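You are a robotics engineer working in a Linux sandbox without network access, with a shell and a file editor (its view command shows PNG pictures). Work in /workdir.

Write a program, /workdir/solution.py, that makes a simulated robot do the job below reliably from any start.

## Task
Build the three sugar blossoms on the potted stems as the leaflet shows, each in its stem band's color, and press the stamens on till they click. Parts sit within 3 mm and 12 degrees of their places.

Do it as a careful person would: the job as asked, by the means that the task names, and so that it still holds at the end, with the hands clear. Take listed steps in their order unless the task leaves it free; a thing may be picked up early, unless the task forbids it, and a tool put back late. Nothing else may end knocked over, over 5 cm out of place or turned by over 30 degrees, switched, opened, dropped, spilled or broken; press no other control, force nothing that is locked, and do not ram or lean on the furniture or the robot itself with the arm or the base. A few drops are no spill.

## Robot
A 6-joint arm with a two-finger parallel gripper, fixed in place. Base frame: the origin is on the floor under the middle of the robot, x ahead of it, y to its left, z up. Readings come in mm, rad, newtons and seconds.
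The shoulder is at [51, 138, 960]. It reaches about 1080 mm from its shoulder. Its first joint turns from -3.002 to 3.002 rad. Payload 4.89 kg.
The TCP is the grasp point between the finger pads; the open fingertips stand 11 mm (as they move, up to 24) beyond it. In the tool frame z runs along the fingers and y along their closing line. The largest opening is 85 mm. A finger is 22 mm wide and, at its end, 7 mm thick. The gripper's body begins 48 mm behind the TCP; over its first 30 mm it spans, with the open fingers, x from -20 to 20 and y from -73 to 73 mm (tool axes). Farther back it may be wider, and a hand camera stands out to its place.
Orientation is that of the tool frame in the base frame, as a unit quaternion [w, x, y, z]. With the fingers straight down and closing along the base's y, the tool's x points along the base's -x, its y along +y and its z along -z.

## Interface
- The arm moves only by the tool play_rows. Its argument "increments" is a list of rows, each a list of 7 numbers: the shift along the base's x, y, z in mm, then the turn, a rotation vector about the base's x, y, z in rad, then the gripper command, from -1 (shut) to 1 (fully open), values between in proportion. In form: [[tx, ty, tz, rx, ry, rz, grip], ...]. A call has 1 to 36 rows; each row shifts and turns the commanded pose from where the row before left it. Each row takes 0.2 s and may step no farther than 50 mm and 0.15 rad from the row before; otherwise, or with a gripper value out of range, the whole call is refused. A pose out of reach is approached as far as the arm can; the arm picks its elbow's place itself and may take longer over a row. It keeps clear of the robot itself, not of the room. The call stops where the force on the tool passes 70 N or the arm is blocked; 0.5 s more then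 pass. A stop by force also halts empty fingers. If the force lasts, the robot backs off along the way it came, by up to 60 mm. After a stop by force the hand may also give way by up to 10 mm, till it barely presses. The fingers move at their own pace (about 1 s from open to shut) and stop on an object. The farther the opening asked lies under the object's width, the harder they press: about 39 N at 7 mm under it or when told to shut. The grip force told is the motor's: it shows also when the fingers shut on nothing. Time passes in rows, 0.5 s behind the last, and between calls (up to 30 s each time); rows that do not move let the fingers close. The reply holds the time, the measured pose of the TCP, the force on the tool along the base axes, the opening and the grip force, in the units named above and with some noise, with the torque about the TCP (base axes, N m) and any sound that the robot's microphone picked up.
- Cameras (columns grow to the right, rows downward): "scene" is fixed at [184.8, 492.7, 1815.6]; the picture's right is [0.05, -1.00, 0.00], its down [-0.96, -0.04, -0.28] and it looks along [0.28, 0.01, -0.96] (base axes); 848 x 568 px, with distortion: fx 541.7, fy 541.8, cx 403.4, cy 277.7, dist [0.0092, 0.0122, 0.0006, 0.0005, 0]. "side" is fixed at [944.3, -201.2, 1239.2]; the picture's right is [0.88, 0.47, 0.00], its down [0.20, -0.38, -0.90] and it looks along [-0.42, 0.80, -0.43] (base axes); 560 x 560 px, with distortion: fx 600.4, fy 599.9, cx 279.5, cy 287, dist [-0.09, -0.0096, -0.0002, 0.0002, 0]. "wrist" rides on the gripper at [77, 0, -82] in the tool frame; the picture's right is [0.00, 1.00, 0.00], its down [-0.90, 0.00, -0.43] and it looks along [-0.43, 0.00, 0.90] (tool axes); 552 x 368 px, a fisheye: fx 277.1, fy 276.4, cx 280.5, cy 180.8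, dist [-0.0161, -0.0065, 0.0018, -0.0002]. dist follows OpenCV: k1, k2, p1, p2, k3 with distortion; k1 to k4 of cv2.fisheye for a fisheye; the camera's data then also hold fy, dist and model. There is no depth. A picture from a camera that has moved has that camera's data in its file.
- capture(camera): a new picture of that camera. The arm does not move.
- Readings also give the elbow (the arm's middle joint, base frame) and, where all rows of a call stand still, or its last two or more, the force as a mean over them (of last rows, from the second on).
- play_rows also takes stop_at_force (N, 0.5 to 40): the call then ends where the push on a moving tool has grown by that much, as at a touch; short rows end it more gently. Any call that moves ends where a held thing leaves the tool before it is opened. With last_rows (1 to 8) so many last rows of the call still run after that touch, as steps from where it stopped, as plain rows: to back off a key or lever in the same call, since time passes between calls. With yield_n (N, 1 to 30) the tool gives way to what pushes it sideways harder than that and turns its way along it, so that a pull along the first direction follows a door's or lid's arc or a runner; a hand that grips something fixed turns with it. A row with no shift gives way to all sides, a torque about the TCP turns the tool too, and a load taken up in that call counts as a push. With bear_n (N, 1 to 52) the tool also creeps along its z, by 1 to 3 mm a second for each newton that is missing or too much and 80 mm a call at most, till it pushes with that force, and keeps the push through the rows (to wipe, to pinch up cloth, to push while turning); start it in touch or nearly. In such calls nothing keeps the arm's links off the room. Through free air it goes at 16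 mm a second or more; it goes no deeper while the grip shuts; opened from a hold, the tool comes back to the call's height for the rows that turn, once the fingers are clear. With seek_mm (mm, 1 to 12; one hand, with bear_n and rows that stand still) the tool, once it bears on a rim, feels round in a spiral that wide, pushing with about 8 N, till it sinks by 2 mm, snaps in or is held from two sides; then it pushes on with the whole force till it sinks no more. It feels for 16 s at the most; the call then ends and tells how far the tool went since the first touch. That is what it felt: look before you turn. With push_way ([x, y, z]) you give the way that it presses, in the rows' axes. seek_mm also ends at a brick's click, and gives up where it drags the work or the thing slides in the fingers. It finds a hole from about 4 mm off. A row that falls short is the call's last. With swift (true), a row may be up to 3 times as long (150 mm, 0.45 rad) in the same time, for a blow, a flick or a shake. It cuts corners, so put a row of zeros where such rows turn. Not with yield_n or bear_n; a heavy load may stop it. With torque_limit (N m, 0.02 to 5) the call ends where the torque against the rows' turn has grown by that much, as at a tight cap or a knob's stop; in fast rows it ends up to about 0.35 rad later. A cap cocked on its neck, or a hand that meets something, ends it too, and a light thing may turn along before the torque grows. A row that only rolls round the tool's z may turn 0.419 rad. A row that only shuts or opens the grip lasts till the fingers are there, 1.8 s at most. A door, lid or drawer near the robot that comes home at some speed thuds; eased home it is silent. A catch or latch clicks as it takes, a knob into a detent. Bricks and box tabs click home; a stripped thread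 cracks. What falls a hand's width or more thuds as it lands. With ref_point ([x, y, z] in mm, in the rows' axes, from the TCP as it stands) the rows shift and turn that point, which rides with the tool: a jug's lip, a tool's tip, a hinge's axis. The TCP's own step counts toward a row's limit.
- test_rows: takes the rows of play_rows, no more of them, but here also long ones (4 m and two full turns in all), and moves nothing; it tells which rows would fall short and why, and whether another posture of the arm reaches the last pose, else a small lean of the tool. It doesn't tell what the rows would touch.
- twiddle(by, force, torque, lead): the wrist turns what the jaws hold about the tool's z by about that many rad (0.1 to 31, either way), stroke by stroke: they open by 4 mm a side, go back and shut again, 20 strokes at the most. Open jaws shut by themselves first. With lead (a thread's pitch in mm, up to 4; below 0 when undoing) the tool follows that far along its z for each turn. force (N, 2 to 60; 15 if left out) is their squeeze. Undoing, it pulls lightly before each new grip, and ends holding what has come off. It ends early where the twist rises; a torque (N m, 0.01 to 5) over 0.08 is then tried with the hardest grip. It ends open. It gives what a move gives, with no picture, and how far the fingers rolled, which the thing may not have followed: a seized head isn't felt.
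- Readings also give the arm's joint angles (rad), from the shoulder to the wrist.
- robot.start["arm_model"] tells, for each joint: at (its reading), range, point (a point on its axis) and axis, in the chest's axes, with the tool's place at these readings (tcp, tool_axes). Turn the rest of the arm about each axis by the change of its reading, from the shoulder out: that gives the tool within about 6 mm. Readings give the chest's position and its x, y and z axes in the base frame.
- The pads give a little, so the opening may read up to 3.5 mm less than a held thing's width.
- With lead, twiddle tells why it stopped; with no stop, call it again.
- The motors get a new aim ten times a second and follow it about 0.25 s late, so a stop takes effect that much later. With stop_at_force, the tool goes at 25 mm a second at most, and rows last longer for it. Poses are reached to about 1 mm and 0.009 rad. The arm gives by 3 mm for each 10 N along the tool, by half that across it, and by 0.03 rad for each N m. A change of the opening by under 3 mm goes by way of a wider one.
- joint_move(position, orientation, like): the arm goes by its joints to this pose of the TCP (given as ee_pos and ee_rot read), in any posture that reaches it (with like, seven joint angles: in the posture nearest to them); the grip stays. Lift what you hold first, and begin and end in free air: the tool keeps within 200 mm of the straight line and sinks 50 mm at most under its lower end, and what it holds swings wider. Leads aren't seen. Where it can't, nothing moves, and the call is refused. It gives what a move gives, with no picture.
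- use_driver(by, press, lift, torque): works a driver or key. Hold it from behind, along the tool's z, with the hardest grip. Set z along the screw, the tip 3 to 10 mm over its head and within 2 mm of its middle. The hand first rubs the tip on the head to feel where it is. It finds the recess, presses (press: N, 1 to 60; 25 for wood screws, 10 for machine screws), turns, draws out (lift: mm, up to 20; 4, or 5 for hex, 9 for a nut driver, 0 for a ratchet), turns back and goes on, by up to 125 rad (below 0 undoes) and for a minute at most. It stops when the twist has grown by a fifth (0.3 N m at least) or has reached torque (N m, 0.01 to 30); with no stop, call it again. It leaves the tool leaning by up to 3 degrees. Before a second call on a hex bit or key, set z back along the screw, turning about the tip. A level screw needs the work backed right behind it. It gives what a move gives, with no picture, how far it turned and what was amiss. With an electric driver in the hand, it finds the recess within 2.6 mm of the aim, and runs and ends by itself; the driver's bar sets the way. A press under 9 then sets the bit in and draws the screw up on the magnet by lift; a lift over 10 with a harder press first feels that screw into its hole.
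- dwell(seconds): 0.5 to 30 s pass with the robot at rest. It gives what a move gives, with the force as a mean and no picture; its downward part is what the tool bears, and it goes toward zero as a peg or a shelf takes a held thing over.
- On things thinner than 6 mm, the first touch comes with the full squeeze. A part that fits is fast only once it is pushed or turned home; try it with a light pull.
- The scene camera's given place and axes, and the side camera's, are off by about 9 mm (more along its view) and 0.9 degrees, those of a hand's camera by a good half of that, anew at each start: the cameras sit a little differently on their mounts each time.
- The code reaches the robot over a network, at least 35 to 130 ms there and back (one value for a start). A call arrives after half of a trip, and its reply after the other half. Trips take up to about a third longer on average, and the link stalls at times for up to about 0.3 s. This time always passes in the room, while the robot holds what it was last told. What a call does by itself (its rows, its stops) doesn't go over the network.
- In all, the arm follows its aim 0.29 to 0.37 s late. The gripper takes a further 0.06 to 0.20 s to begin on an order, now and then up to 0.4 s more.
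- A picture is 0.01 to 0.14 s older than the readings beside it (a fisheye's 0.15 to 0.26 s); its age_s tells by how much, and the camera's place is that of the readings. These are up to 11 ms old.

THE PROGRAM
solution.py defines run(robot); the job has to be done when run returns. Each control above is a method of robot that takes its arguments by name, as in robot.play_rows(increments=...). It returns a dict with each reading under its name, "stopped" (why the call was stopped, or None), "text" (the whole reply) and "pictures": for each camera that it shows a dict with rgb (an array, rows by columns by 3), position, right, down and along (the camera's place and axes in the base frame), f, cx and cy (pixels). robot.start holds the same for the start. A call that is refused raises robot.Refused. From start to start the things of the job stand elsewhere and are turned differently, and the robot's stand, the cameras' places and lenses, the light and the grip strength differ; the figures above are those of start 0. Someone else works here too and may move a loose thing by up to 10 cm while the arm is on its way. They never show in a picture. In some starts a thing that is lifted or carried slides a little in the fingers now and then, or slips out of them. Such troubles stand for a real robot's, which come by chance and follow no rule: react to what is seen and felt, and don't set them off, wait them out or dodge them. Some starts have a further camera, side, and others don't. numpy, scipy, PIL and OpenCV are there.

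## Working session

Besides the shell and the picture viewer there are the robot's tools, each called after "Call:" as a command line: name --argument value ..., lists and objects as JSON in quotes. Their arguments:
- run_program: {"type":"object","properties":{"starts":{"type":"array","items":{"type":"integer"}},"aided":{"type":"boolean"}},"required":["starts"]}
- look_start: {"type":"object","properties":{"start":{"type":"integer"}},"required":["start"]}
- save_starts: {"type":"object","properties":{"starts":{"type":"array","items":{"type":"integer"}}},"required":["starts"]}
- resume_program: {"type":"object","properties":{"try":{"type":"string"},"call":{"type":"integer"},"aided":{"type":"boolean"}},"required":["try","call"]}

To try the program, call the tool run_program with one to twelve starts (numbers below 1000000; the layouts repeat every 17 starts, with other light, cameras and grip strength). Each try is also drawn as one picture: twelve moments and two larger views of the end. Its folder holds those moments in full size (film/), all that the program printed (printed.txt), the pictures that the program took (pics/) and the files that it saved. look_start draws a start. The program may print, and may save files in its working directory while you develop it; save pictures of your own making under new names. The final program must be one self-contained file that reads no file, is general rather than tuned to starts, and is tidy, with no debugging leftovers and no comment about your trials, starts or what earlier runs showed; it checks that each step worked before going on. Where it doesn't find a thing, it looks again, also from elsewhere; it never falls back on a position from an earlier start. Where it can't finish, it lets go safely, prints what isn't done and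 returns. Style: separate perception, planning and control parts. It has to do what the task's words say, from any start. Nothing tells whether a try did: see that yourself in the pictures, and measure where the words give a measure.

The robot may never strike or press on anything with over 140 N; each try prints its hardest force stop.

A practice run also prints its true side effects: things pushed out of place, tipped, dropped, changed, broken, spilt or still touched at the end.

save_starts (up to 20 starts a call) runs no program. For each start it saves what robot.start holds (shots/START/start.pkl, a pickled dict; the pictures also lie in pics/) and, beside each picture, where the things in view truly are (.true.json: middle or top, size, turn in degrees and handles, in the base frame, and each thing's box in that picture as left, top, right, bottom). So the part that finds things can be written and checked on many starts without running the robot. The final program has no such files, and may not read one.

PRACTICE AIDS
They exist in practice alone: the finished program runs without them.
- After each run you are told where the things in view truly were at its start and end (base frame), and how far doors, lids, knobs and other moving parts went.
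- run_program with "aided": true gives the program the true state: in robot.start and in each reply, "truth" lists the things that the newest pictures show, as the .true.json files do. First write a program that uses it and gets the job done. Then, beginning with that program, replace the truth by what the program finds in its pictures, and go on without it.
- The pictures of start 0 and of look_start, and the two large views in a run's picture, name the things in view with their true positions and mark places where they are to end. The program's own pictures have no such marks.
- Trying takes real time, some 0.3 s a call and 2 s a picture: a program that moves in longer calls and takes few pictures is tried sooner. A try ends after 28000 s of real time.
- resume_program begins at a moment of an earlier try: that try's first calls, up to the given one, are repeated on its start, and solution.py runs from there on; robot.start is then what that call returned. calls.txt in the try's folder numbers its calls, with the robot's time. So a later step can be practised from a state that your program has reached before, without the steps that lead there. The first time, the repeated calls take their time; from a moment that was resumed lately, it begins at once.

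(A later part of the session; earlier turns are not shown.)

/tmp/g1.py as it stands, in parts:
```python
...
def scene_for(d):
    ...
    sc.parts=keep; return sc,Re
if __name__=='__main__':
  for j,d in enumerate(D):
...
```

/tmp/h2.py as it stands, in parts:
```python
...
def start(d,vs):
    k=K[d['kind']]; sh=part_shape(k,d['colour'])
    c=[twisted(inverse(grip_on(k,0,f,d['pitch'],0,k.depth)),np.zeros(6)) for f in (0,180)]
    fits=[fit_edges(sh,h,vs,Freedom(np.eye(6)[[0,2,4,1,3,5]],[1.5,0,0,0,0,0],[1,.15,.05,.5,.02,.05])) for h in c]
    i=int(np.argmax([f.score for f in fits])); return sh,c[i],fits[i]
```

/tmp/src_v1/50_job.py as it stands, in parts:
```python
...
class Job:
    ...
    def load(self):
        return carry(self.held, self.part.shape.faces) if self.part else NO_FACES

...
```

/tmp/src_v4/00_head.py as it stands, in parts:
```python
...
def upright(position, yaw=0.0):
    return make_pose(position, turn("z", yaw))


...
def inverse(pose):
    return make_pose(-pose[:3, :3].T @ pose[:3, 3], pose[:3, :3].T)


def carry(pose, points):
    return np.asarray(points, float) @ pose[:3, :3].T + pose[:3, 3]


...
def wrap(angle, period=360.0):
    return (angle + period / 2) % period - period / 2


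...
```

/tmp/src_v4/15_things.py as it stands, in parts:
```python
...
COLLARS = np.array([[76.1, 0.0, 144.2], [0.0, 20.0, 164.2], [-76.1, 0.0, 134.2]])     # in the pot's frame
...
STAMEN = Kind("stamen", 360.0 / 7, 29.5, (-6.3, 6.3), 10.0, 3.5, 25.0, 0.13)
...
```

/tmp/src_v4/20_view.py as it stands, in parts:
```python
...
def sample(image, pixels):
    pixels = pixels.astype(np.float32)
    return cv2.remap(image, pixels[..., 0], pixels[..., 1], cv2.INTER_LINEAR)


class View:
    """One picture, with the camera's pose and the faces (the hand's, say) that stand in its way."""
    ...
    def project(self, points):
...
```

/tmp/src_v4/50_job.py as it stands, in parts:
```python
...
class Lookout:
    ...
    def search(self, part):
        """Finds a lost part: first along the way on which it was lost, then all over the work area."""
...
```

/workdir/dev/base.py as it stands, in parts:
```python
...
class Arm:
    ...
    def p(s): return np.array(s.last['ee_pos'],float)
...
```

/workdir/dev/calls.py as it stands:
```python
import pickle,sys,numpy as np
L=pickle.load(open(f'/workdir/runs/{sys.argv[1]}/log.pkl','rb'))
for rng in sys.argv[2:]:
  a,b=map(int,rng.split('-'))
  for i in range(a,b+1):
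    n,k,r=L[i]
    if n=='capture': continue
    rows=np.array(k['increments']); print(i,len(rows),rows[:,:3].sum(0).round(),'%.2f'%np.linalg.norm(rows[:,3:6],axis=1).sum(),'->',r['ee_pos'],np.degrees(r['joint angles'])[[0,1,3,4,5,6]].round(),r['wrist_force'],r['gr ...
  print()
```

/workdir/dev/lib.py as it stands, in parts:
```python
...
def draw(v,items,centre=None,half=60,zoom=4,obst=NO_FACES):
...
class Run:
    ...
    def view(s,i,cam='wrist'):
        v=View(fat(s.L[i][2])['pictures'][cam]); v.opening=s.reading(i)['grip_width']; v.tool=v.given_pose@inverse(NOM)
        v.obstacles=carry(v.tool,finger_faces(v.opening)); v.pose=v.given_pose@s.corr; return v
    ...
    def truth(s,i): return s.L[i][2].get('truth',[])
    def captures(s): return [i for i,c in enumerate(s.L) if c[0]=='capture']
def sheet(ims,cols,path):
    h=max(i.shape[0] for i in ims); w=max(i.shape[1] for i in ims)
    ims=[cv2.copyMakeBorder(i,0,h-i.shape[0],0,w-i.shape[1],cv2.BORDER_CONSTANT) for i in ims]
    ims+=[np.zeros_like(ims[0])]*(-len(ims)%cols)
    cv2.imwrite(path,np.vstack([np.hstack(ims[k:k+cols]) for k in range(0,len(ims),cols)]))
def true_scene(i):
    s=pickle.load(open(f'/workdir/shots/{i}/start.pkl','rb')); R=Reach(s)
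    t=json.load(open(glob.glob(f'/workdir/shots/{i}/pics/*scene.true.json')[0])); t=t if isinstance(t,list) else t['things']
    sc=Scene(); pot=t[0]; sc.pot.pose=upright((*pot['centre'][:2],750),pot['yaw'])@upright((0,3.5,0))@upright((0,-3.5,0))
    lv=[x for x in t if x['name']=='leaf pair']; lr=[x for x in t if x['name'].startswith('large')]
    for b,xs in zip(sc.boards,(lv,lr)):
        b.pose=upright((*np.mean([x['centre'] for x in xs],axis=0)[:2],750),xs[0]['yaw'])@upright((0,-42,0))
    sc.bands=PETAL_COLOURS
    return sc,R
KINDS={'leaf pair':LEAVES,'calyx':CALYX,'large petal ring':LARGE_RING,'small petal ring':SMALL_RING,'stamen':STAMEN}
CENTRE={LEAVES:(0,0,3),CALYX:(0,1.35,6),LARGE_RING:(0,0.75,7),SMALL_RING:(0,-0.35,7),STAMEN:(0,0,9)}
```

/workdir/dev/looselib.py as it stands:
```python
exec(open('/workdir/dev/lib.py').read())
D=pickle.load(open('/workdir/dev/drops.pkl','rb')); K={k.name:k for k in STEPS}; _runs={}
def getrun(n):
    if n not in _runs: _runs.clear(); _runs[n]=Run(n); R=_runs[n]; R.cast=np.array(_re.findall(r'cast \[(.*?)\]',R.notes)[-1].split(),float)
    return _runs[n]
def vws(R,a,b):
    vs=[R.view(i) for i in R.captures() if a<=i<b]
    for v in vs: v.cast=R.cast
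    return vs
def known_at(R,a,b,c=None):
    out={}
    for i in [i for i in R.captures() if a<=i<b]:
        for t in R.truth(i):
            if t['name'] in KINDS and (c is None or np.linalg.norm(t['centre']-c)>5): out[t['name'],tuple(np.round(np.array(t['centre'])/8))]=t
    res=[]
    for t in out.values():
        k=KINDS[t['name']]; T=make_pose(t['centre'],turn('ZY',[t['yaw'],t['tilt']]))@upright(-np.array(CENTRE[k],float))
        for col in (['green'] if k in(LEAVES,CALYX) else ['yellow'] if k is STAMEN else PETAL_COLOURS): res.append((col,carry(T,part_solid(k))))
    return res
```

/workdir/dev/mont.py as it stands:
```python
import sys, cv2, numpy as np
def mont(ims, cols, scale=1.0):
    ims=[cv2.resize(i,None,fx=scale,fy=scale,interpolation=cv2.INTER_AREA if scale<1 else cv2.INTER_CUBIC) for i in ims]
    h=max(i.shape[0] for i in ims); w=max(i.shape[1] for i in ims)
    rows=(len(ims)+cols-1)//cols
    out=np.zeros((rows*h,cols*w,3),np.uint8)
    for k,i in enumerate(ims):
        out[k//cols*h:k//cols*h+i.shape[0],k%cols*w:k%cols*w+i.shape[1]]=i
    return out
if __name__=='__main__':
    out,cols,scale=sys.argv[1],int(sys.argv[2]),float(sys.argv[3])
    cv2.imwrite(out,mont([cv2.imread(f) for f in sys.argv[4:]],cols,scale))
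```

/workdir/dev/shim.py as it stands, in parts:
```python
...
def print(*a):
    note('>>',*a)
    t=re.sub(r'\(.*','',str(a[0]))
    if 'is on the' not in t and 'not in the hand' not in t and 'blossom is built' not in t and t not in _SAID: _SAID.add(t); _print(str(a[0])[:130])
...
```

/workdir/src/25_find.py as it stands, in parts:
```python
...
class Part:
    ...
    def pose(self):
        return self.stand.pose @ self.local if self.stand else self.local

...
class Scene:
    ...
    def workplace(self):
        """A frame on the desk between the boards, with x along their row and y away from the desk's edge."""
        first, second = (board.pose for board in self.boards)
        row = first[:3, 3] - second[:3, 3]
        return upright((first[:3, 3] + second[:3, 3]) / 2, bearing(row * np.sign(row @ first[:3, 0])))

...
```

```bash
cd /workdir && for r in runs/015_*; do echo $r; grep -c . $r/calls.txt; tail -3 $r/printed.txt; done; head -20 runs/015_start102/calls.txt; python - <<'E'
import json,glob
t=json.load(open(glob.glob('/workdir/shots/2/pics/*scene.true.json')[0])); t=t if isinstance(t,list) else t['things']
for x in t: print(x)
E
```

```text
runs/015_start102
518
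real 680 s, cpu 28 s, 134 pictures
runs/015_start103
496
real 683 s, cpu 28 s, 134 pictures
runs/015_start104
477
real 701 s, cpu 30 s, 134 pictures
runs/015_start105
494
real 667 s, cpu 29 s, 134 pictures
runs/015_start106
548
Trying again: the green leaf pair met the spindle's tip.
real 751 s, cpu 30 s, 137 pictures
runs/015_start107
483
real 678 s, cpu 30 s, 134 pictures
runs/015_start108
514
real 721 s, cpu 30 s, 134 pictures
runs/015_start109
491
real 677 s, cpu 29 s, 134 pictures
1 4.6 s play_rows
2 4.6 s capture
3 7.5 s play_rows
4 7.5 s capture
5 10.6 s play_rows
6 10.7 s capture
7 15.1 s play_rows
8 15.2 s capture
9 19.6 s play_rows
10 19.7 s capture
11 22.8 s play_rows
12 22.8 s capture
13 24.7 s play_rows
14 24.7 s capture
15 27.8 s play_rows
16 27.8 s capture
17 33.6 s play_rows
18 33.6 s capture
19 36.7 s play_rows
20 36.7 s capture
{'name': 'potted stems', 'centre': [533.0, 680.0, 851.0], 'size': [164.0, 100.0, 202.0], 'yaw': 130.0, 'tilt': 0, 'foot_top_z': [750.0, 951.0], 'box': [339, 131, 465, 241]}
{'name': 'leaf pair', 'centre': [587.0, 475.0, 778.0], 'size': [21.0, 74.0, 6.0], 'yaw': -34.0, 'tilt': 0, 'foot_top_z': [775.0, 781.0], 'box': [508, 283, 524, 336]}
{'name': 'calyx', 'centre': [522.0, 419.0, 781.0], 'size': [28.0, 26.0, 12.0], 'yaw': -34.0, 'tilt': 0, 'foot_top_z': [775.0, 787.0], 'box': [489, 359, 510, 380]}
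{'name': 'large petal ring', 'centre': [290.0, 815.0, 782.0], 'size': [58.0, 55.0, 14.0], 'yaw': -41.0, 'tilt': 0, 'foot_top_z': [775.0, 789.0], 'box': [176, 191, 217, 230]}
{'name': 'small petal ring', 'centre': [300.0, 691.0, 782.0], 'size': [43.0, 41.0, 14.0], 'yaw': -41.0, 'tilt': 0, 'foot_top_z': [775.0, 789.0], 'box': [229, 264, 261, 295]}
{'name': 'leaf pair', 'centre': [661.0, 425.0, 778.0], 'size': [21.0, 74.0, 6.0], 'yaw': -34.0, 'tilt': 0, 'foot_top_z': [775.0, 781.0], 'box': [578, 285, 594, 340]}
{'name': 'calyx', 'centre': [559.0, 394.0, 781.0], 'size': [28.0, 26.0, 12.0], 'yaw': -34.0, 'tilt': 0, 'foot_top_z': [775.0, 787.0], 'box': [524, 361, 546, 382]}
{'name': 'large petal ring', 'centre': [357.0, 755.0, 782.0], 'size': [58.0, 55.0, 14.0], 'yaw': -41.0, 'tilt': 0, 'foot_top_z': [775.0, 789.0], 'box': [240, 202, 282, 241]}
{'name': 'small petal ring', 'centre': [165.0, 810.0, 782.0], 'size': [43.0, 41.0, 14.0], 'yaw': -41.0, 'tilt': 0, 'foot_top_z': [775.0, 789.0], 'box': [97, 241, 128, 271]}
{'name': 'leaf pair', 'centre': [736.0, 376.0, 778.0], 'size': [21.0, 74.0, 6.0], 'yaw': -34.0, 'tilt': 0, 'foot_top_z': [775.0, 781.0], 'box': [646, 289, 664, 343]}
{'name': 'calyx', 'centre': [597.0, 369.0, 781.0], 'size': [28.0, 26.0, 12.0], 'yaw': -34.0, 'tilt': 0, 'foot_top_z': [775.0, 787.0], 'box': [560, 362, 582, 384]}
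{'name': 'large petal ring', 'centre': [222.0, 874.0, 782.0], 'size': [58.0, 55.0, 14.0], 'yaw': -41.0, 'tilt': 0, 'foot_top_z': [775.0, 789.0], 'box': [112, 180, 153, 219]}
{'name': 'small petal ring', 'centre': [233.0, 751.0, 782.0], 'size': [43.0, 41.0, 14.0], 'yaw': -41.0, 'tilt': 0, 'foot_top_z': [775.0, 789.0], 'box': [162, 252, 195, 283]}
{'name': 'stamen', 'centre': [634.0, 343.0, 784.0], 'size': [13.0, 13.0, 18.0], 'yaw': 146.0, 'tilt': 0, 'foot_top_z': [775.0, 793.0], 'box': [600, 369, 612, 383]}
{'name': 'stamen', 'centre': [671.0, 318.0, 784.0], 'size': [13.0, 13.0, 18.0], 'yaw': 146.0, 'tilt': 0, 'foot_top_z': [775.0, 793.0], 'box': [635, 371, 649, 384]}
{'name': 'stamen', 'centre': [708.0, 293.0, 784.0], 'size': [13.0, 13.0, 18.0], 'yaw': 146.0, 'tilt': 0, 'foot_top_z': [775.0, 793.0], 'box': [670, 373, 685, 386]}
```

```bash
cd /workdir && cat > /tmp/mv.py <<'E'
import glob,re,numpy as np,json
for f in sorted(glob.glob('/workdir/runs/01*/notes.txt')):
    s=open(f).read(); a=lambda x:np.array(x.split(),float)
    sp=re.search(r'spot \S+ \[(.*?)\]',s); 
    out=[]
    for name in ('pot','board of greens','board of petals'):
        c=[(a(m[3]),float(m[4])) for m in re.finditer(r'confirm '+name+r' edge (\S+) \S+ colour (\S+) \S+ \[(.*?)\] (\S+)',s) if float(m[1])>0.17 and float(m[2])>.35]
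        if c: out.append('%s %.0f/%.0f'%(name[-6:],max(np.linalg.norm(p-c[0][0]) for p,_ in c),max(abs((y-c[0][1]+180)%360-180) for _,y in c)))
        if c and name=='pot' and sp: out.append('spot-diff %.0f'%np.linalg.norm(a(sp[1])-c[0][0]))
    print(f.split('/')[3],*out,sep=' | ')
E
python /tmp/mv.py
```

```text
010_start0 | pot 2/1 | spot-diff 4 | greens 2/0 | petals 2/0
011_start1 | pot 3/3 | spot-diff 18 | greens 2/0 | petals 1/0
011_start2 | pot 2/0 | spot-diff 6 | greens 1/0 | petals 1/0
011_start3 | pot 3/3 | spot-diff 12 | greens 2/1 | petals 1/0
011_start4 | pot 2/0 | spot-diff 37 | greens 2/1 | petals 1/0
011_start5 | pot 0/0 | spot-diff 16 | greens 0/0 | petals 0/0
011_start6 | pot 1/1 | spot-diff 11 | greens 0/0 | petals 0/0
011_start7 | pot 4/2 | spot-diff 7 | greens 1/1 | petals 1/0
011_start8 | pot 3/1 | spot-diff 12 | greens 2/0 | petals 1/0
012_start1 | pot 1/2 | spot-diff 18 | greens 2/0 | petals 1/0
012_start10 | pot 1/0 | spot-diff 20 | greens 1/0 | petals 1/0
012_start11 | pot 1/0 | spot-diff 21 | greens 1/0 | petals 0/0
012_start12 | pot 1/0 | spot-diff 5 | greens 1/1 | petals 0/0
012_start13 | pot 1/1 | spot-diff 22 | greens 0/0 | petals 0/0
012_start14 | pot 1/0 | spot-diff 10 | greens 2/0 | petals 0/0
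012_start15 | pot 1/0 | spot-diff 19 | greens 1/0 | petals 1/0
012_start16 | pot 1/1 | spot-diff 13 | greens 1/1 | petals 0/0
012_start2 | pot 2/1 | spot-diff 9 | greens 3/1 | petals 1/0
012_start5 | pot 1/2 | spot-diff 21 | greens 1/0 | petals 0/0
012_start6 | pot 1/1 | spot-diff 15 | greens 1/0 | petals 1/0
012_start9 | pot 1/1 | spot-diff 10 | greens 1/1 | petals 1/0
013_start0 | pot 0/0 | spot-diff 7 | greens 2/1 | petals 1/0
013_start11 | pot 0/0 | spot-diff 21 | greens 1/1 | petals 1/0
013_start3 | pot 1/1 | spot-diff 8 | greens 2/1 | petals 1/0
013_start4 | pot 1/0 | spot-diff 35 | greens 1/1 | petals 1/0
013_start7 | pot 1/0 | spot-diff 6 | greens 2/1 | petals 1/0
013_start8 | pot 1/1 | spot-diff 12 | greens 2/0 | petals 2/0
014_start0 | pot 3/2 | spot-diff 7 | greens 2/0 | petals 1/0
014_start3 | pot 6/8 | spot-diff 8 | greens 10/1 | petals 1/0
014_start7 | pot 12/16 | spot-diff 6 | greens 116/135 | petals 2/1
014_start9 | pot 3/1 | spot-diff 10 | greens 2/1 | petals 3/0
015_start102 | pot 2/3 | spot-diff 4 | greens 2/1 | petals 1/0
015_start103 | pot 1/2 | spot-diff 6 | greens 1/1 | petals 1/0
015_start104 | pot 1/1 | spot-diff 17 | greens 3/1 | petals 1/0
015_start105 | pot 1/1 | spot-diff 17 | greens 2/1 | petals 1/0
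015_start106 | pot 2/2 | spot-diff 15 | greens 1/1 | petals 0/0
015_start107 | pot 1/0 | spot-diff 18 | greens 1/0 | petals 1/0
015_start108 | pot 2/1 | spot-diff 15 | greens 3/1 | petals 2/0
015_start109 | pot 1/1 | spot-diff 39 | greens 2/1 | petals 0/0
016_start1 | pot 1/0 | spot-diff 18 | greens 2/0 | petals 1/0
016_start10 | pot 1/0 | spot-diff 20 | greens 1/0 | petals 1/0
016_start12 | pot 1/1 | spot-diff 5 | greens 1/0 | petals 1/0
016_start13 | pot 1/0 | spot-diff 22 | greens 1/0 | petals 1/0
016_start15 | pot 1/0 | spot-diff 19 | greens 2/1 | petals 1/0
016_start2 | pot 1/1 | spot-diff 9 | greens 2/0 | petals 1/0
016_start5 | pot 1/1 | spot-diff 21 | greens 1/0 | petals 1/0
016_start6 | pot 2/1 | spot-diff 15 | greens 1/0 | petals 1/0
```

```bash
cd /workdir && for r in 011_start2 012_start13 012_start9; do echo == $r; grep -n "held thing left\|not in the hand\|thud" runs/$r/notes.txt | head -3 | cut -c1-250; n=$(grep -m1 "held thing left\|not in the hand" runs/$r/notes.txt | cut -d' ' -f1); python dev/calls.py $r $((n-7))-$((n+1)) | cut -c1-220; done; grep -h "held " runs/015_*/notes.txt | grep False | awk '{print}' | python -c "
import sys,re,numpy as np
for l in sys.stdin:
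    v=np.array(re.findall(r'\[(.*?)\]',l)[-1].split(),float)
    if np.abs(v[:3]).max()>1.2 or np.abs(v[3:]).max()>4: print(l.strip()[:170])
"
```

```text
== 011_start2
161:289 t423 !! play_rows ['heard: thud', 'stopped in row 8: the held thing left the tool; the commanded pose is now the measured one'] [435.9, 599.3, 1022.8] 49.80
162:289 t423 >> Trying again: a move was cut short: stopped in row 8: the held thing left the tool; the commanded pose is now the measured one.
163:293 t427 >> Not finished: the pink large ring is not in the hand: 49.8.
283 6 [133.  11. -14.] 0.25 -> [554.4, 619.1, 1008.2] [ 44.  34.  72. 124.  97.  20.] [0.6, 0.0, 0.2] 54.8  
285 6 [-42. 102.   0.] 0.00 -> [512.1, 721.5, 1009.2] [ 52.  43.  56. 117. 100.  28.] [-0.6, 0.1, -1.1] 54.8  
287 12 [   5. -178.   14.] 1.03 -> [517.0, 543.9, 1023.3] [ 37.  26.  77. 109.  85. -43.] [-0.4, -0.8, -0.1] 54.8  
289 9 [-97.  65.   0.] 0.87 -> [435.9, 599.3, 1022.8] [ 47.  26.  78. 111.  91.   9.] [0.8, 0.1, -0.9] 49.8 stopped in row 8: the held thing left the tool; the commande 
290 6 [113.  22. -14.] 0.35 -> [550.2, 621.6, 1009.5] [ 44.  34.  72. 125.  97.  20.] [-0.1, 0.0, 0.4] 49.8  

== 012_start13
122:187 t290 !! play_rows ['heard: thud', 'stopped in row 9: the held thing left the tool; the commanded pose is now the measured one'] [641.9, 583.9, 1010.3] 21.50
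123:187 t290 >> Trying again: a move was cut short (stopped in row 9: the held thing left the tool; the commanded pose is now the measured one).
124:187 t290 >> Trying again: the green calyx is not in the hand.
180 1 [1. 1. 0.] 0.00 -> [680.4, 382.3, 821.0] [ 21.  40.  86. 132.  89. -12.] [-0.8, 0.0, -0.1] 38.5  
181 1 [1. 1. 0.] 0.00 -> [682.2, 383.4, 820.8] [ 21.  41.  85. 132.  89. -12.] [0.0, 0.4, 0.4] 38.5  
182 5 [  0.   0. -20.] 0.00 -> [681.3, 383.2, 801.1] [ 21.  42.  86. 134.  89. -12.] [-0.7, 0.9, 0.2] 38.5  
183 3 [0. 0. 0.] 0.00 -> [681.2, 383.2, 801.0] [ 21.  42.  86. 134.  89. -12.] [0.5, -0.9, 0.1] 25.8  
185 3 [ 0.  0. 14.] 0.00 -> [681.8, 384.0, 815.5] [ 21.  41.  86. 133.  89. -12.] [0.4, -0.2, -0.4] 25.8  
186 6 [  0.   0. 194.] 0.00 -> [681.6, 385.9, 1009.2] [ 21.  30.  73. 109.  89. -12.] [0.0, 0.1, 0.1] 25.8  
187 10 [-51. 249.   0.] 0.24 -> [641.9, 583.9, 1010.3] [ 36.  38.  63. 119.  91.   2.] [-0.2, -1.1, 1.5] 21.5 stopped in row 9: the held thing left the tool; the commande 
188 6 [-59. -57.  -2.] 0.36 -> [586.0, 521.8, 1007.4] [ 34.  35.  64.  98.  90. -10.] [0.0, -0.1, 0.5] 21.5  

== 012_start9
269:416 t557 !! play_rows ['heard: thud', 'stopped in row 8: the held thing left the tool; the commanded pose is now the measured one'] [575.9, 452.4, 1007.0] 7.80
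270:416 t557 >> Trying again: a move was cut short (stopped in row 8: the held thing left the tool; the commanded pose is now the measured one).
271:416 t557 >> Trying again: the yellow stamen is not in the hand.
409 2 [  0.   0. -16.] 0.00 -> [655.8, 280.3, 824.2] [ 14.  34.  94. 129.  90. -33.] [0.6, 0.9, 0.5] 24.7  
410 1 [ 2. -1.  2.] 0.00 -> [657.7, 279.4, 826.4] [ 13.  34.  94. 128.  90. -33.] [-0.2, 0.4, -0.3] 24.7  
411 5 [  0.   0. -20.] 0.00 -> [657.5, 279.4, 805.7] [ 13.  36.  95. 131.  90. -33.] [-0.4, -0.1, -0.3] 24.7  
412 3 [0. 0. 0.] 0.00 -> [657.6, 279.3, 806.6] [ 13.  36.  95. 131.  90. -33.] [-0.1, 0.2, 0.0] 12.6  
414 3 [ 0.  0. 14.] 0.00 -> [657.9, 280.1, 819.8] [ 13.  35.  94. 129.  90. -33.] [-0.3, 0.0, 0.2] 12.6  
415 6 [  0.   0. 187.] 0.00 -> [657.7, 280.1, 1005.8] [ 13.  23.  82. 105.  90. -33.] [-0.8, -0.4, 0.1] 12.6  
416 11 [-124.  266.    0.] 0.39 -> [575.9, 452.4, 1007.0] [ 28.  21.  89. 121.  85. -24.] [-1.3, 1.0, 0.0] 7.8 stopped in row 8: the held thing left the tool; the commande 
417 6 [-66. -50.   2.] 0.30 -> [511.2, 400.6, 1008.8] [ 29.  16.  92. 107.  90. -12.] [0.5, -0.9, -0.1] 7.8  

38 t67 held green leaf pair False edge 0.51 [0.51 0.51 0.51 0.09 0.07] [ 0.31 -0.02  3.48  0.16  1.7  -0.21]
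229 t329 held purple large ring False edge 0.36 [0.36 0.36 0.15 0.07 0.13] [ 0.12 -0.33  1.38  1.79  1.7   0.12]
357 t488 held white small ring False edge 0.29 [0.29 0.29 0.12 0.07 0.12] [ 0.02  0.34  2.59 -1.59  1.06 -0.02]
152 t258 held green calyx False edge 0.38 [0.38 0.09 0.11 0.11 0.37] [-0.13 -0.04 -1.34  0.33  4.51 -0.15]
208 t340 held purple large ring False edge 0.35 [0.35 0.35 0.17 0.07 0.18] [-0.08  0.41  1.38 -2.   -0.15  0.26]
68 t112 held green leaf pair False edge 0.49 [0.49 0.49 0.11 0.11 0.06] [ 0.03 -0.09  2.25 -0.11  1.41 -0.54]
216 t325 held purple large ring False edge 0.35 [0.35 0.34 0.19 0.08 0.12] [ 0.26 -0.43  2.27  1.94  1.98  0.15]
524 t725 held yellow stamen False edge 0.17 [0.17 0.17 0.09 0.13 0.09] [ 0.03 -0.39  1.33  0.    0.    0.  ]
394 t558 held yellow stamen False edge 0.28 [0.28 0.15 0.21 0.21 0.3 ] [-0.14  0.49 -1.24  0.    0.    0.  ]
396 t561 held yellow stamen False edge 0.25 [0.25 0.25 0.06 0.09 0.14] [0.16 0.07 1.32 0.   0.   0.  ]
```

```bash
cd /workdir && cat > /tmp/v2.py <<'E'
exec(open('/workdir/dev/lib.py').read())
ims=[]
for i in range(17):
    sc,R=true_scene(i); s=pickle.load(open(f'/workdir/shots/{i}/start.pkl','rb')); v=View(s['pictures']['scene']); F=sc.workplace()
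    xs=np.arange(-800,800,4.); ys=np.arange(600,-400,-4.)
    P=carry(F,np.stack(np.meshgrid(xs,ys,[0.]),-1)[:,:,0]); im=sample(v.rgb,v.project(P))[:,:,::-1]
    im=np.ascontiguousarray((np.clip(im/np.percentile(im,98),0,1)**.8*255).astype(np.uint8))
    for y in (-100,-200,0,400): cv2.line(im,(0,(600-y)//4),(30,(600-y)//4),(0,0,255),1); cv2.line(im,(370,(600-y)//4),(400,(600-y)//4),(0,0,255),1)
    for x in (-600,600): cv2.line(im,((x+800)//4,0),((x+800)//4,250),(255,0,0),1)
    cv2.line(im,(0,(600+150)//4),(400,(600+150)//4),(0,255,0),1)
    sh=carry(inverse(F),R.shoulder); cv2.putText(im,'%d sh %.0f %.0f'%(i,sh[0],sh[1]),(5,15),0,.5,(0,255,255),1)
    ims.append(im)
sheet(ims[:16],4,'/tmp/v2.png')
E
python /tmp/v2.py
```

```text
(no output)
```

View /tmp/v2.png

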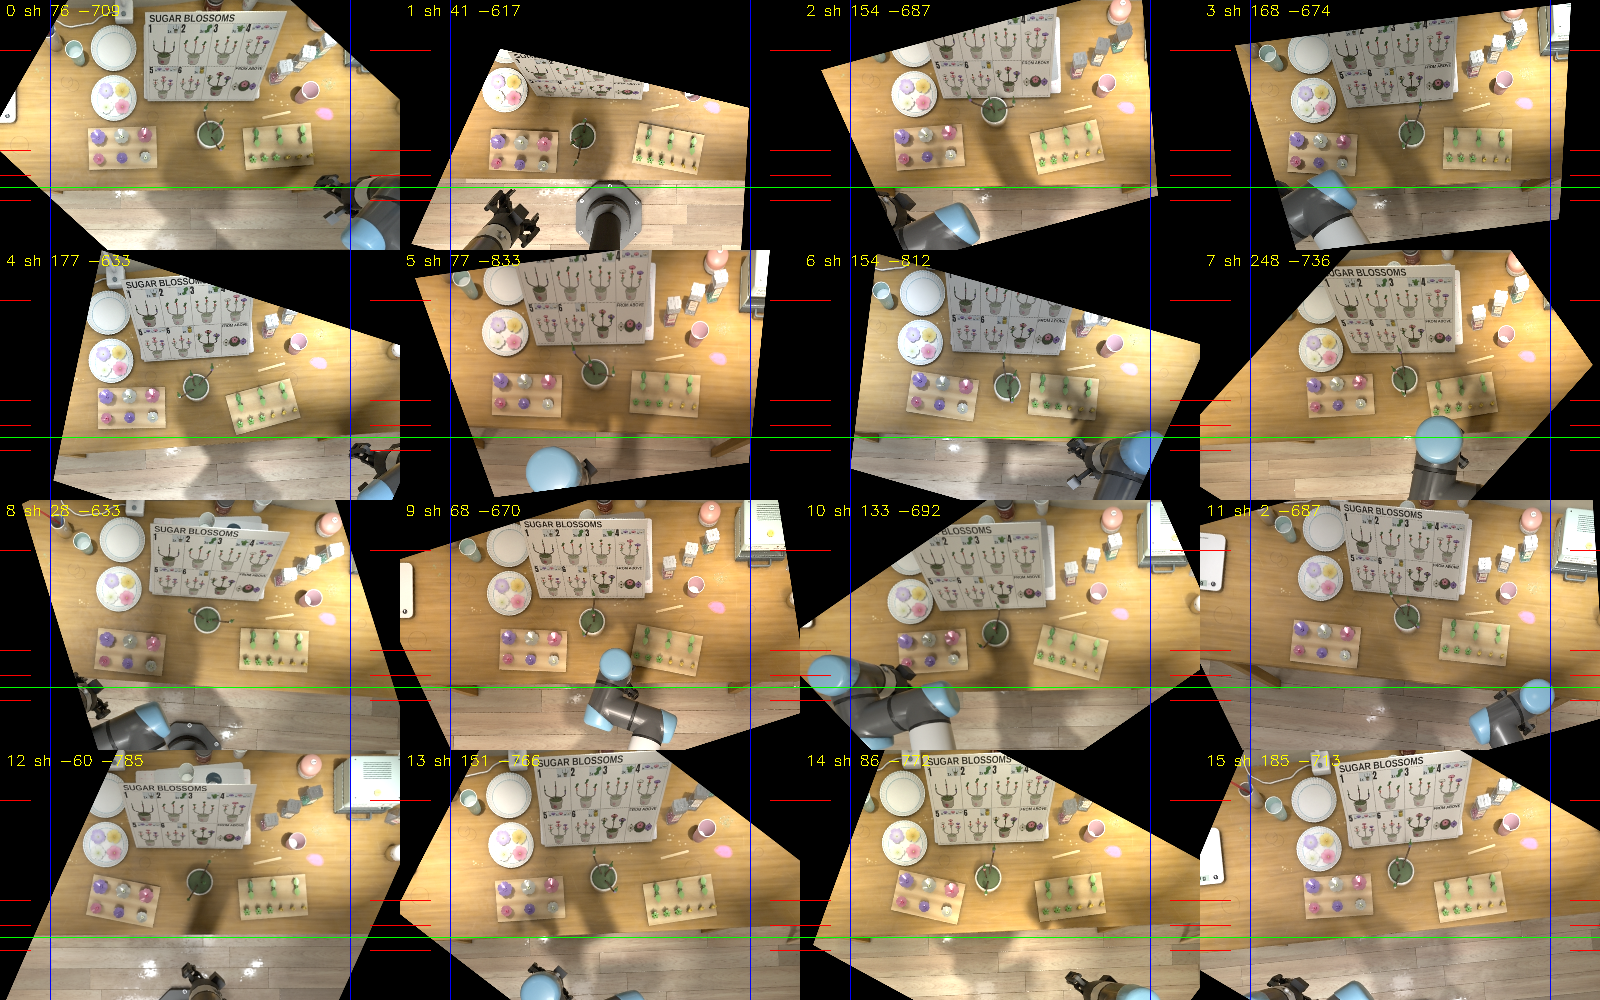

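```bash
cd /workdir && grep -n "purple large ring" runs/016_start13/notes.txt | grep "loose\|>>\|candidate\|pick\|INJ" | cut -c1-200 | head -30; cat > /tmp/v1.py <<'E'
exec(open('/workdir/dev/lib.py').read())
R=Run(sys.argv[1]); c=R.captures(); ims=[]
for n in map(int,sys.argv[2:]):
    l=[l for l in R.notes.split('\n') if l.startswith('%d '%n) and ' loose ' in l][0]; P=np.array(_re.findall(r'\[(.*?)\]',l)[0].split(),float)
    print([(t['name'],t['centre'],t['tilt']) for t in R.truth(n) if np.linalg.norm(t['centre']-P)<60])
    ims+=[draw(R.view(i),[],P,70,3) for i in [i for i in c if i<=n][-3:]]
sheet(ims,3,'/tmp/v1.png')
E
```

```text
140:201 t318 pick purple large ring True yaw 64.50 pitch 18.00 rel 18.00 54.90 66.90
145:214 t338 INJECT purple large ring 1 14
146:218 t344 >> Trying again: the purple large ring is not in the hand.
151:230 t362 candidate purple large ring 0.77 [296.75 877.84 780.  ] 0.54 0.03
152:230 t362 candidate purple large ring 0.28 [304.71 917.63 756.  ] 0.21 0.04
153:241 t400 loose purple large ring cover 0.24 edge 0.08 [298.78 876.4  784.92] 87.61 [(90, 0.15), (80, 0.15), (110, 0.15), (120, 0.13), (120, 0.12)]
154:253 t447 loose purple large ring cover -0.00 edge 0.06 [303.12 896.6  774.04] 134.41 [(130, 0.06), (150, 0.05), (110, 0.05), (30, 0.05), (50, 0.04)]
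156:262 t468 candidate purple large ring 0.91 [303.1  890.77 779.17] 0.63 0.04
157:262 t468 candidate purple large ring 0.26 [303.1  847.15 787.17] 0.19 0.02
158:273 t505 loose purple large ring cover 0.15 edge 0.09 [301.02 878.17 773.44] 57.04 [(60, 0.14), (60, 0.13), (120, 0.12), (70, 0.12), (90, 0.12)]
159:285 t546 loose purple large ring cover 0.15 edge 0.09 [299.45 870.23 785.6 ] 97.06 [(100, 0.13), (90, 0.13), (90, 0.11), (70, 0.11), (70, 0.1)]
160:294 t566 candidate purple large ring 1.08 [301.64 889.09 779.17] 0.75 0.04
161:305 t603 loose purple large ring cover 0.15 edge 0.09 [301.1  878.1  773.32] 56.41 [(60, 0.14), (130, 0.13), (120, 0.12), (70, 0.12), (100, 0.12)]
163:314 t623 candidate purple large ring 0.41 [304.7  850.74 787.17] 0.30 0.02
164:325 t659 loose purple large ring cover 0.18 edge 0.10 [295.94 877.79 774.33] 86.17 [(90, 0.15), (90, 0.14), (80, 0.14), (90, 0.13), (70, 0.11)]
166:334 t680 candidate purple large ring 0.06 [593.73 784.75 923.02] 0.04 0.00
167:334 t680 candidate purple large ring 0.06 [617.97 748.35 945.36] 0.04 0.00
168:337 t685 loose purple large ring cover 0.00 edge 0.03 [620.93 789.3  921.9 ] 8.71 [(10, 0.03), (150, 0.03), (60, 0.02), (80, 0.02), (20, 0.02)]
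169:341 t691 loose purple large ring cover 0.00 edge 0.04 [630.78 766.93 935.68] 31.96 [(30, 0.04), (10, 0.03), (70, 0.03), (150, 0.03), (60, 0.02)]
171:349 t708 candidate purple large ring 0.10 [980.43 545.03 787.17] 0.17 0.13
172:349 t708 candidate purple large ring 0.05 [916.99 604.51 779.17] 0.06 0.02
173:352 t720 loose purple large ring cover -0.23 edge 0.05 [940.73 629.15 763.89] 56.16 [(60, -0.01), (60, -0.02), (30, -0.02), (150, -0.02), (140, -0.02)]
174:361 t738 candidate purple large ring 0.26 [986.91 539.39 787.17] 0.27 0.19
175:361 t738 candidate purple large ring 0.20 [1010.7   571.11  755.17] 0.15 0.06
176:361 t738 candidate purple large ring 0.09 [939.32 662.32 755.17] 0.11 0.08
177:361 t738 candidate purple large ring 0.08 [971.05 586.97 755.17] 0.06 0.04
178:361 t738 candidate purple large ring 0.07 [971.05 701.97 787.17] 0.05 0.02
179:361 t738 candidate purple large ring 0.06 [975.01 408.52 787.17] 0.06 0.09
180:361 t738 candidate purple large ring 0.06 [947.25 737.66 787.17] 0.05 0.01
181:364 t745 loose purple large ring cover 0.19 edge 0.05 [986.34 554.74 778.01] 64.84 [(60, 0.11), (110, 0.1), (70, 0.1), (120, 0.1), (80, 0.1)]
```

```bash
cd /workdir && python /tmp/v1.py 016_start13 241 273 325; grep -n "purple large ring" runs/016_start13/notes.txt | grep "loose\|>>\|pick\|INJ" | cut -c1-200 | tail -8
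```

```text
[('large petal ring', [331.0, 871.0, 775.0], 162), ('small petal ring', [241.0, 871.0, 782.0], 0), ('large petal ring', [315.0, 878.0, 767.0], 20)]
[('large petal ring', [331.0, 871.0, 775.0], 162), ('large petal ring', [315.0, 878.0, 767.0], 20)]
[('large petal ring', [331.0, 871.0, 775.0], 162), ('small petal ring', [241.0, 871.0, 782.0], 0), ('large petal ring', [315.0, 878.0, 767.0], 20)]
181:364 t745 loose purple large ring cover 0.19 edge 0.05 [986.34 554.74 778.01] 64.84 [(60, 0.11), (110, 0.1), (70, 0.1), (120, 0.1), (80, 0.1)]
182:368 t756 loose purple large ring cover 0.07 edge 0.04 [992.01 560.61 774.75] 75.23 [(80, 0.06), (150, 0.05), (140, 0.05), (40, 0.05), (50, 0.04)]
183:368 t756 loose purple large ring cover -0.11 edge 0.03 [947.98 725.49 811.44] 48.92 [(50, -0.0), (50, -0.01), (50, -0.02), (110, -0.03), (150, -0.03)]
184:368 t756 loose purple large ring cover -0.05 edge 0.03 [939.23 761.35 764.72] 73.07 [(70, 0.02), (40, 0.02), (100, 0.02), (50, 0.01), (40, 0.01)]
185:368 t756 >> Left for now: the purple large ring was not found.
287:579 t1294 loose purple large ring cover 0.84 edge 0.53 [311.19 868.28 764.69] 0.54 [(0, 0.78), (0, 0.76), (180, 0.63), (180, 0.62), (180, 0.6)]
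289:579 t1294 pick purple large ring True yaw 58.85 pitch 0.42 rel 0.00 54.90 66.90
306:608 t1346 >> The purple large ring is on the purple stem.
```

View /tmp/v1.png

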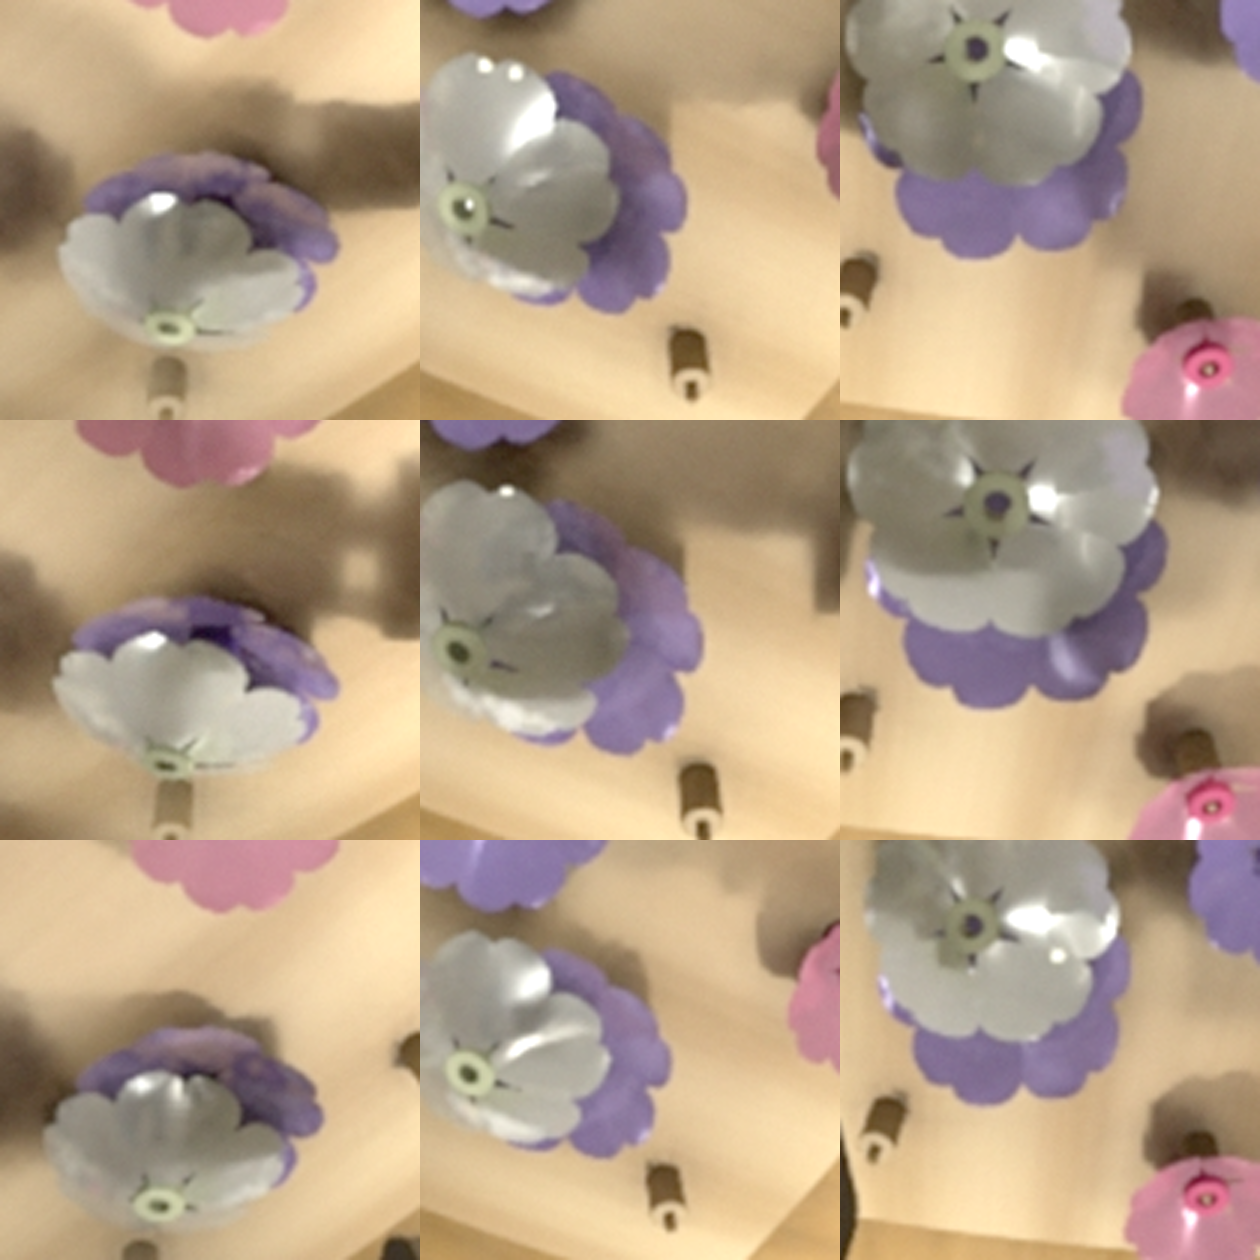

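```bash
cd /workdir && python - <<'E'
import pickle,collections,numpy as np
D=pickle.load(open('dev/drops.pkl','rb')); by=collections.defaultdict(list)
for j,d in enumerate(D): by[d['kind']].append('%d@%d'%(d['tilt'],d['c'][2]-750))
for k,v in by.items(): print(k,sorted(v,key=lambda s:int(s.split('@')[1])))
E
(python /tmp/g1.py 0 > /tmp/g0.txt 2>&1 &  python /tmp/g1.py 1 > /tmp/g1.txt 2>&1; wait); sleep 5; cat /tmp/g0.txt /tmp/g1.txt | grep -v " grip c" | sort -n | cut -c1-140
```

```text
leaf pair ['14@7', '0@12', '0@12', '0@12', '0@12', '0@12', '0@12', '0@12', '0@12', '0@12', '0@12', '0@168']
calyx ['0@6', '38@8', '53@8', '60@9', '0@15', '180@15', '180@15', '180@15', '0@15', '0@15', '170@17', '54@19']
large ring ['180@7', '0@7', '173@15', '0@16', '20@17', '176@18', '176@18', '30@19', '0@172']
small ring ['0@7', '0@7', '0@7', '180@7', '0@7', '5@8', '5@8', '0@16', '0@16', '0@16', '180@16', '0@16', '0@16', '12@17', '177@17', '39@18', '23@18', '38@18']
stamen ['0@9', '90@15', '90@15', '90@15', '90@15', '90@15', '90@15', '90@15', '90@15', '90@15', '90@15', '0@18', '0@18', '0@18', '0@18', '0@18', '0@18', '4@183']
4 large ring tilt 173 z15  PINCH c6.7 n2335 pitch 0 w55 o66 lay c6.3 pitch -72 tilt 102 fall 1 2 3 0s
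5 large ring tilt 180 z7  NONE (inf, 746)
10 stamen tilt 90 z15  PINCH c0.6 n5970 pitch -60 w11 o20 lay c0.2 pitch 30 tilt 0 fall 0 1 2 5s
13 leaf pair tilt 2 z12  PINCH c0.8 n1157 pitch 0 w75 o82 lay c0.1 pitch 0 tilt 2 fall 0 6 1 5s
14 calyx tilt 180 z15  PINCH c6.4 n4289 pitch -40 w14 o24 lay c6.3 pitch 30 tilt 110 fall 0 3 4 3s
15 calyx tilt 59 z9  PINCH c0.8 n4472 pitch 10 w27 o36 lay c0.4 pitch -48 tilt 1 fall 0 4 3 3s
22 stamen tilt 90 z15  PINCH c3.3 n5848 pitch 20 w13 o23 lay c2.4 pitch -66 tilt 13 fall 15 1 2 1s
26 calyx tilt 179 z15  PINCH c6.4 n4370 pitch 20 w14 o23 lay c6.5 pitch -48 tilt 111 fall 0 3 3 4s
27 calyx tilt 179 z15  PINCH c6.5 n4377 pitch -50 w14 o25 lay c6.1 pitch 30 tilt 101 fall 0 3 2 2s
28 large ring tilt 130 z18  PINCH c3.8 n6219 pitch 10 w35 o47 lay c2.1 pitch -60 tilt 69 fall 0 2 10 1s
32 stamen tilt 90 z15  PINCH c1.4 n5970 pitch 20 w11 o20 lay c1.0 pitch -66 tilt 4 fall 0 2 2 0s
33 stamen tilt 90 z15  PINCH c1.7 n5945 pitch 30 w11 o21 lay c1.3 pitch -60 tilt 0 fall 10 1 3 4s
34 stamen tilt 90 z15  PINCH c0.9 n5830 pitch 30 w12 o21 lay c0.7 pitch -60 tilt 0 fall 1 1 2 1s
37 calyx tilt 53 z19  PINCH c1.6 n4855 pitch -20 w19 o28 lay c1.2 pitch -72 tilt 1 fall 1 3 4 1s
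38 calyx tilt 170 z17  PINCH c6.7 n3653 pitch 10 w14 o23 lay c6.6 pitch -54 tilt 108 fall 0 3 3 3s
41 small ring tilt 177 z17  PINCH c4.6 n1998 pitch 30 w11 o21 lay c4.0 pitch -72 tilt 81 fall 9 3 1 1s
42 small ring tilt 179 z7  PINCH c4.4 n1719 pitch 20 w10 o21 lay c3.9 pitch -78 tilt 83 fall 2 3 1 0s
43 small ring tilt 179 z16  PINCH c4.3 n1561 pitch 20 w10 o20 lay c3.7 pitch -78 tilt 82 fall 2 2 1 0s
44 stamen tilt 90 z15  PINCH c1.3 n6027 pitch 30 w11 o20 lay c1.2 pitch -54 tilt 6 fall 6 2 2 3s
48 leaf pair tilt 1 z12  PINCH c0.7 n1013 pitch 0 w21 o30 lay c0.5 pitch 0 tilt 1 fall 2 3 1 1s
49 calyx tilt 39 z8  NONE (inf, 6562)
51 large ring tilt 114 z19  NONE (inf, 6431)
53 small ring tilt 1 z7  PINCH c0.5 n15880 pitch 30 w43 o52 lay c1.0 pitch 30 tilt 1 fall 0 4 35 2s
55 stamen tilt 90 z15  PINCH c1.2 n5833 pitch 30 w12 o21 lay c1.4 pitch -60 tilt 0 fall 0 1 3 2s
56 stamen tilt 90 z15  PINCH c1.6 n5879 pitch 20 w12 o21 lay c1.9 pitch -60 tilt 10 fall 0 1 3 1s
57 stamen tilt 90 z15  PINCH c1.1 n5833 pitch 30 w12 o21 lay c1.4 pitch -60 tilt 0 fall 0 1 2 2s
59 leaf pair tilt 14 z7  PINCH c0.9 n1338 pitch 20 w21 o31 lay c0.3 pitch 24 tilt 10 fall 1 6 1 4s
61 calyx tilt 52 z8  NONE (inf, 5607)
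68 stamen tilt 0 z18  PINCH c0.4 n19684 pitch 0 w11 o20 lay c0.1 pitch 0 tilt 0 fall 0 2 36 8s
```

```bash
cd /workdir && grep -n "left = len" -A3 src/25_find.py && python - <<'E'
exec(open('/tmp/g1.py').read().split("if __name__")[0])
for j in (5,49,51,61):
    d=D[j]; sc,Re=scene_for(d); F0=sc.workplace()
    print(j,d['run'],d['kind'],d['tilt'],'in workplace',carry(inverse(F0),d['c']).round(),'from pot',np.linalg.norm(d['c'][:2]-carry(sc.pot.pose,(0,4,0))[:2]).round(),'from shoulder',np.linalg.norm(d['c'][:2]-Re.shoulder[:2]).round(), 'pot',carry(inverse(F0),sc.pot.pose[:3,3]).round())
E
```

```text
265:        left = len(self.parts_on(stand))
266-        return (left > 0 and self.confirm(stand, views, stand.pose, planar(4, 3))
267-                or left > 1 and self.discover(stand, views, stand.pose, 140, spin=72))
268-Traceback (most recent call last):
  File "<stdin>", line 1, in <module>
  File "<string>", line 2
    exec(open('/workdir/dev/planeval.py').read().split('def leaflet')[1].join(['def leaflet','']).split('
                                                                                                        ^
SyntaxError: unterminated string literal (detected at line 2)
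```

```bash
cd /workdir && python - <<'E'
s=open('/tmp/g1.py').read(); open('/workdir/dev/dropscene.py','w').write(s[:s.index("if __name__=='__main__':")])
E
cp /tmp/loose0.pkl /tmp/loose1.pkl dev/ 2>/dev/null; python - <<'E'
exec(open('/workdir/dev/dropscene.py').read())
for j in (5,49,51,61):
    d=D[j]; sc,Re=scene_for(d); F0=sc.workplace()
    print(j,d['run'],d['kind'],d['tilt'],'in workplace',carry(inverse(F0),d['c']).round(),'from pot',np.linalg.norm(d['c'][:2]-carry(sc.pot.pose,(0,4,0))[:2]).round(),'from shoulder',np.linalg.norm(d['c'][:2]-Re.shoulder[:2]).round(), 'pot',carry(inverse(F0),sc.pot.pose[:3,3]).round())
E
```

```text
5 013_start0 large ring 180 in workplace [-31. 138.   7.] from pot 116.0 from shoulder 854.0 pot [29. 40.  0.]
49 013_start7 calyx 38 in workplace [74. 43.  8.] from pot 57.0 from shoulder 798.0 pot [23. 58.  0.]
51 013_start7 large ring 30 in workplace [-175.   36.   19.] from pot 195.0 from shoulder 880.0 pot [23. 58.  0.]
61 013_start8 calyx 53 in workplace [27. 68.  8.] from pot 50.0 from shoulder 701.0 pot [ 14. 120.   0.]
```

```bash
cd /workdir && cat > dev/spins.py <<'E'
exec(open('/workdir/dev/lib.py').read())
# spin errors of the parts on the stems over an aided run, from the truth
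for name in sys.argv[1:]:
    R=Run(name); hist={}; pot=None
    for i in R.captures():
        T=R.truth(i); p=[t for t in T if t['name']=='potted stems']
        if not p: continue
        pot=p[0]; P=upright((*pot['centre'][:2],750),pot['yaw'])
        for t in T:
            k=KINDS.get(t['name'])
            if k is None or k is STAMEN: continue
            for s in range(3):
                c=carry(P,COLLARS[s]+(0,0,k.seat+CENTRE[k][2]))
                if np.linalg.norm((t['centre']-c)[:2])<9 and abs(t['centre'][2]-c[2])<4: hist.setdefault((s,k.name),[]).append((i,wrap(t['yaw']-pot['yaw'],k.period)))
    out=[]
    for key,h in hist.items():
        ch=[h[0]]
        for i,e in h:
            if abs(e-ch[-1][1])>3: ch.append((i,e))
        if len(ch)>1 or abs(h[-1][1])>4: out.append('%d %s: %s'%(*key,' '.join('%d@%d'%(e,i) for i,e in ch)))
    print(name,len(hist),' | '.join(out))
E
python dev/spins.py $(ls runs | grep "^014\|^016\|^012")
```

```text
012_start1 12 
012_start10 12 
012_start11 1 
012_start12 12 
012_start13 5 
012_start14 12 
012_start15 12 
012_start16 12 
012_start2 12 
012_start5 12 
012_start6 12 2 leaf pair: 0@78 7@177
012_start9 12 
014_start0 9 
014_start3 3 
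014_start7 10 0 leaf pair: 1@43 -44@201 -49@1875 | 2 leaf pair: 0@74 87@201 26@215 13@1486 -69@1875 | 1 leaf pair: 0@142 -40@201 | 0 calyx: -2@516 11@1486 -2@1875 | 2 calyx: -1@562 -11@1486 -7@1875 | 1 calyx: 0@1552 -26@1875
014_start9 9 
016_start1 11 
016_start10 11 
016_start12 11 
016_start13 11 
016_start15 9 
016_start2 7 
016_start5 11 
016_start6 12 0 small ring: -6@953
```

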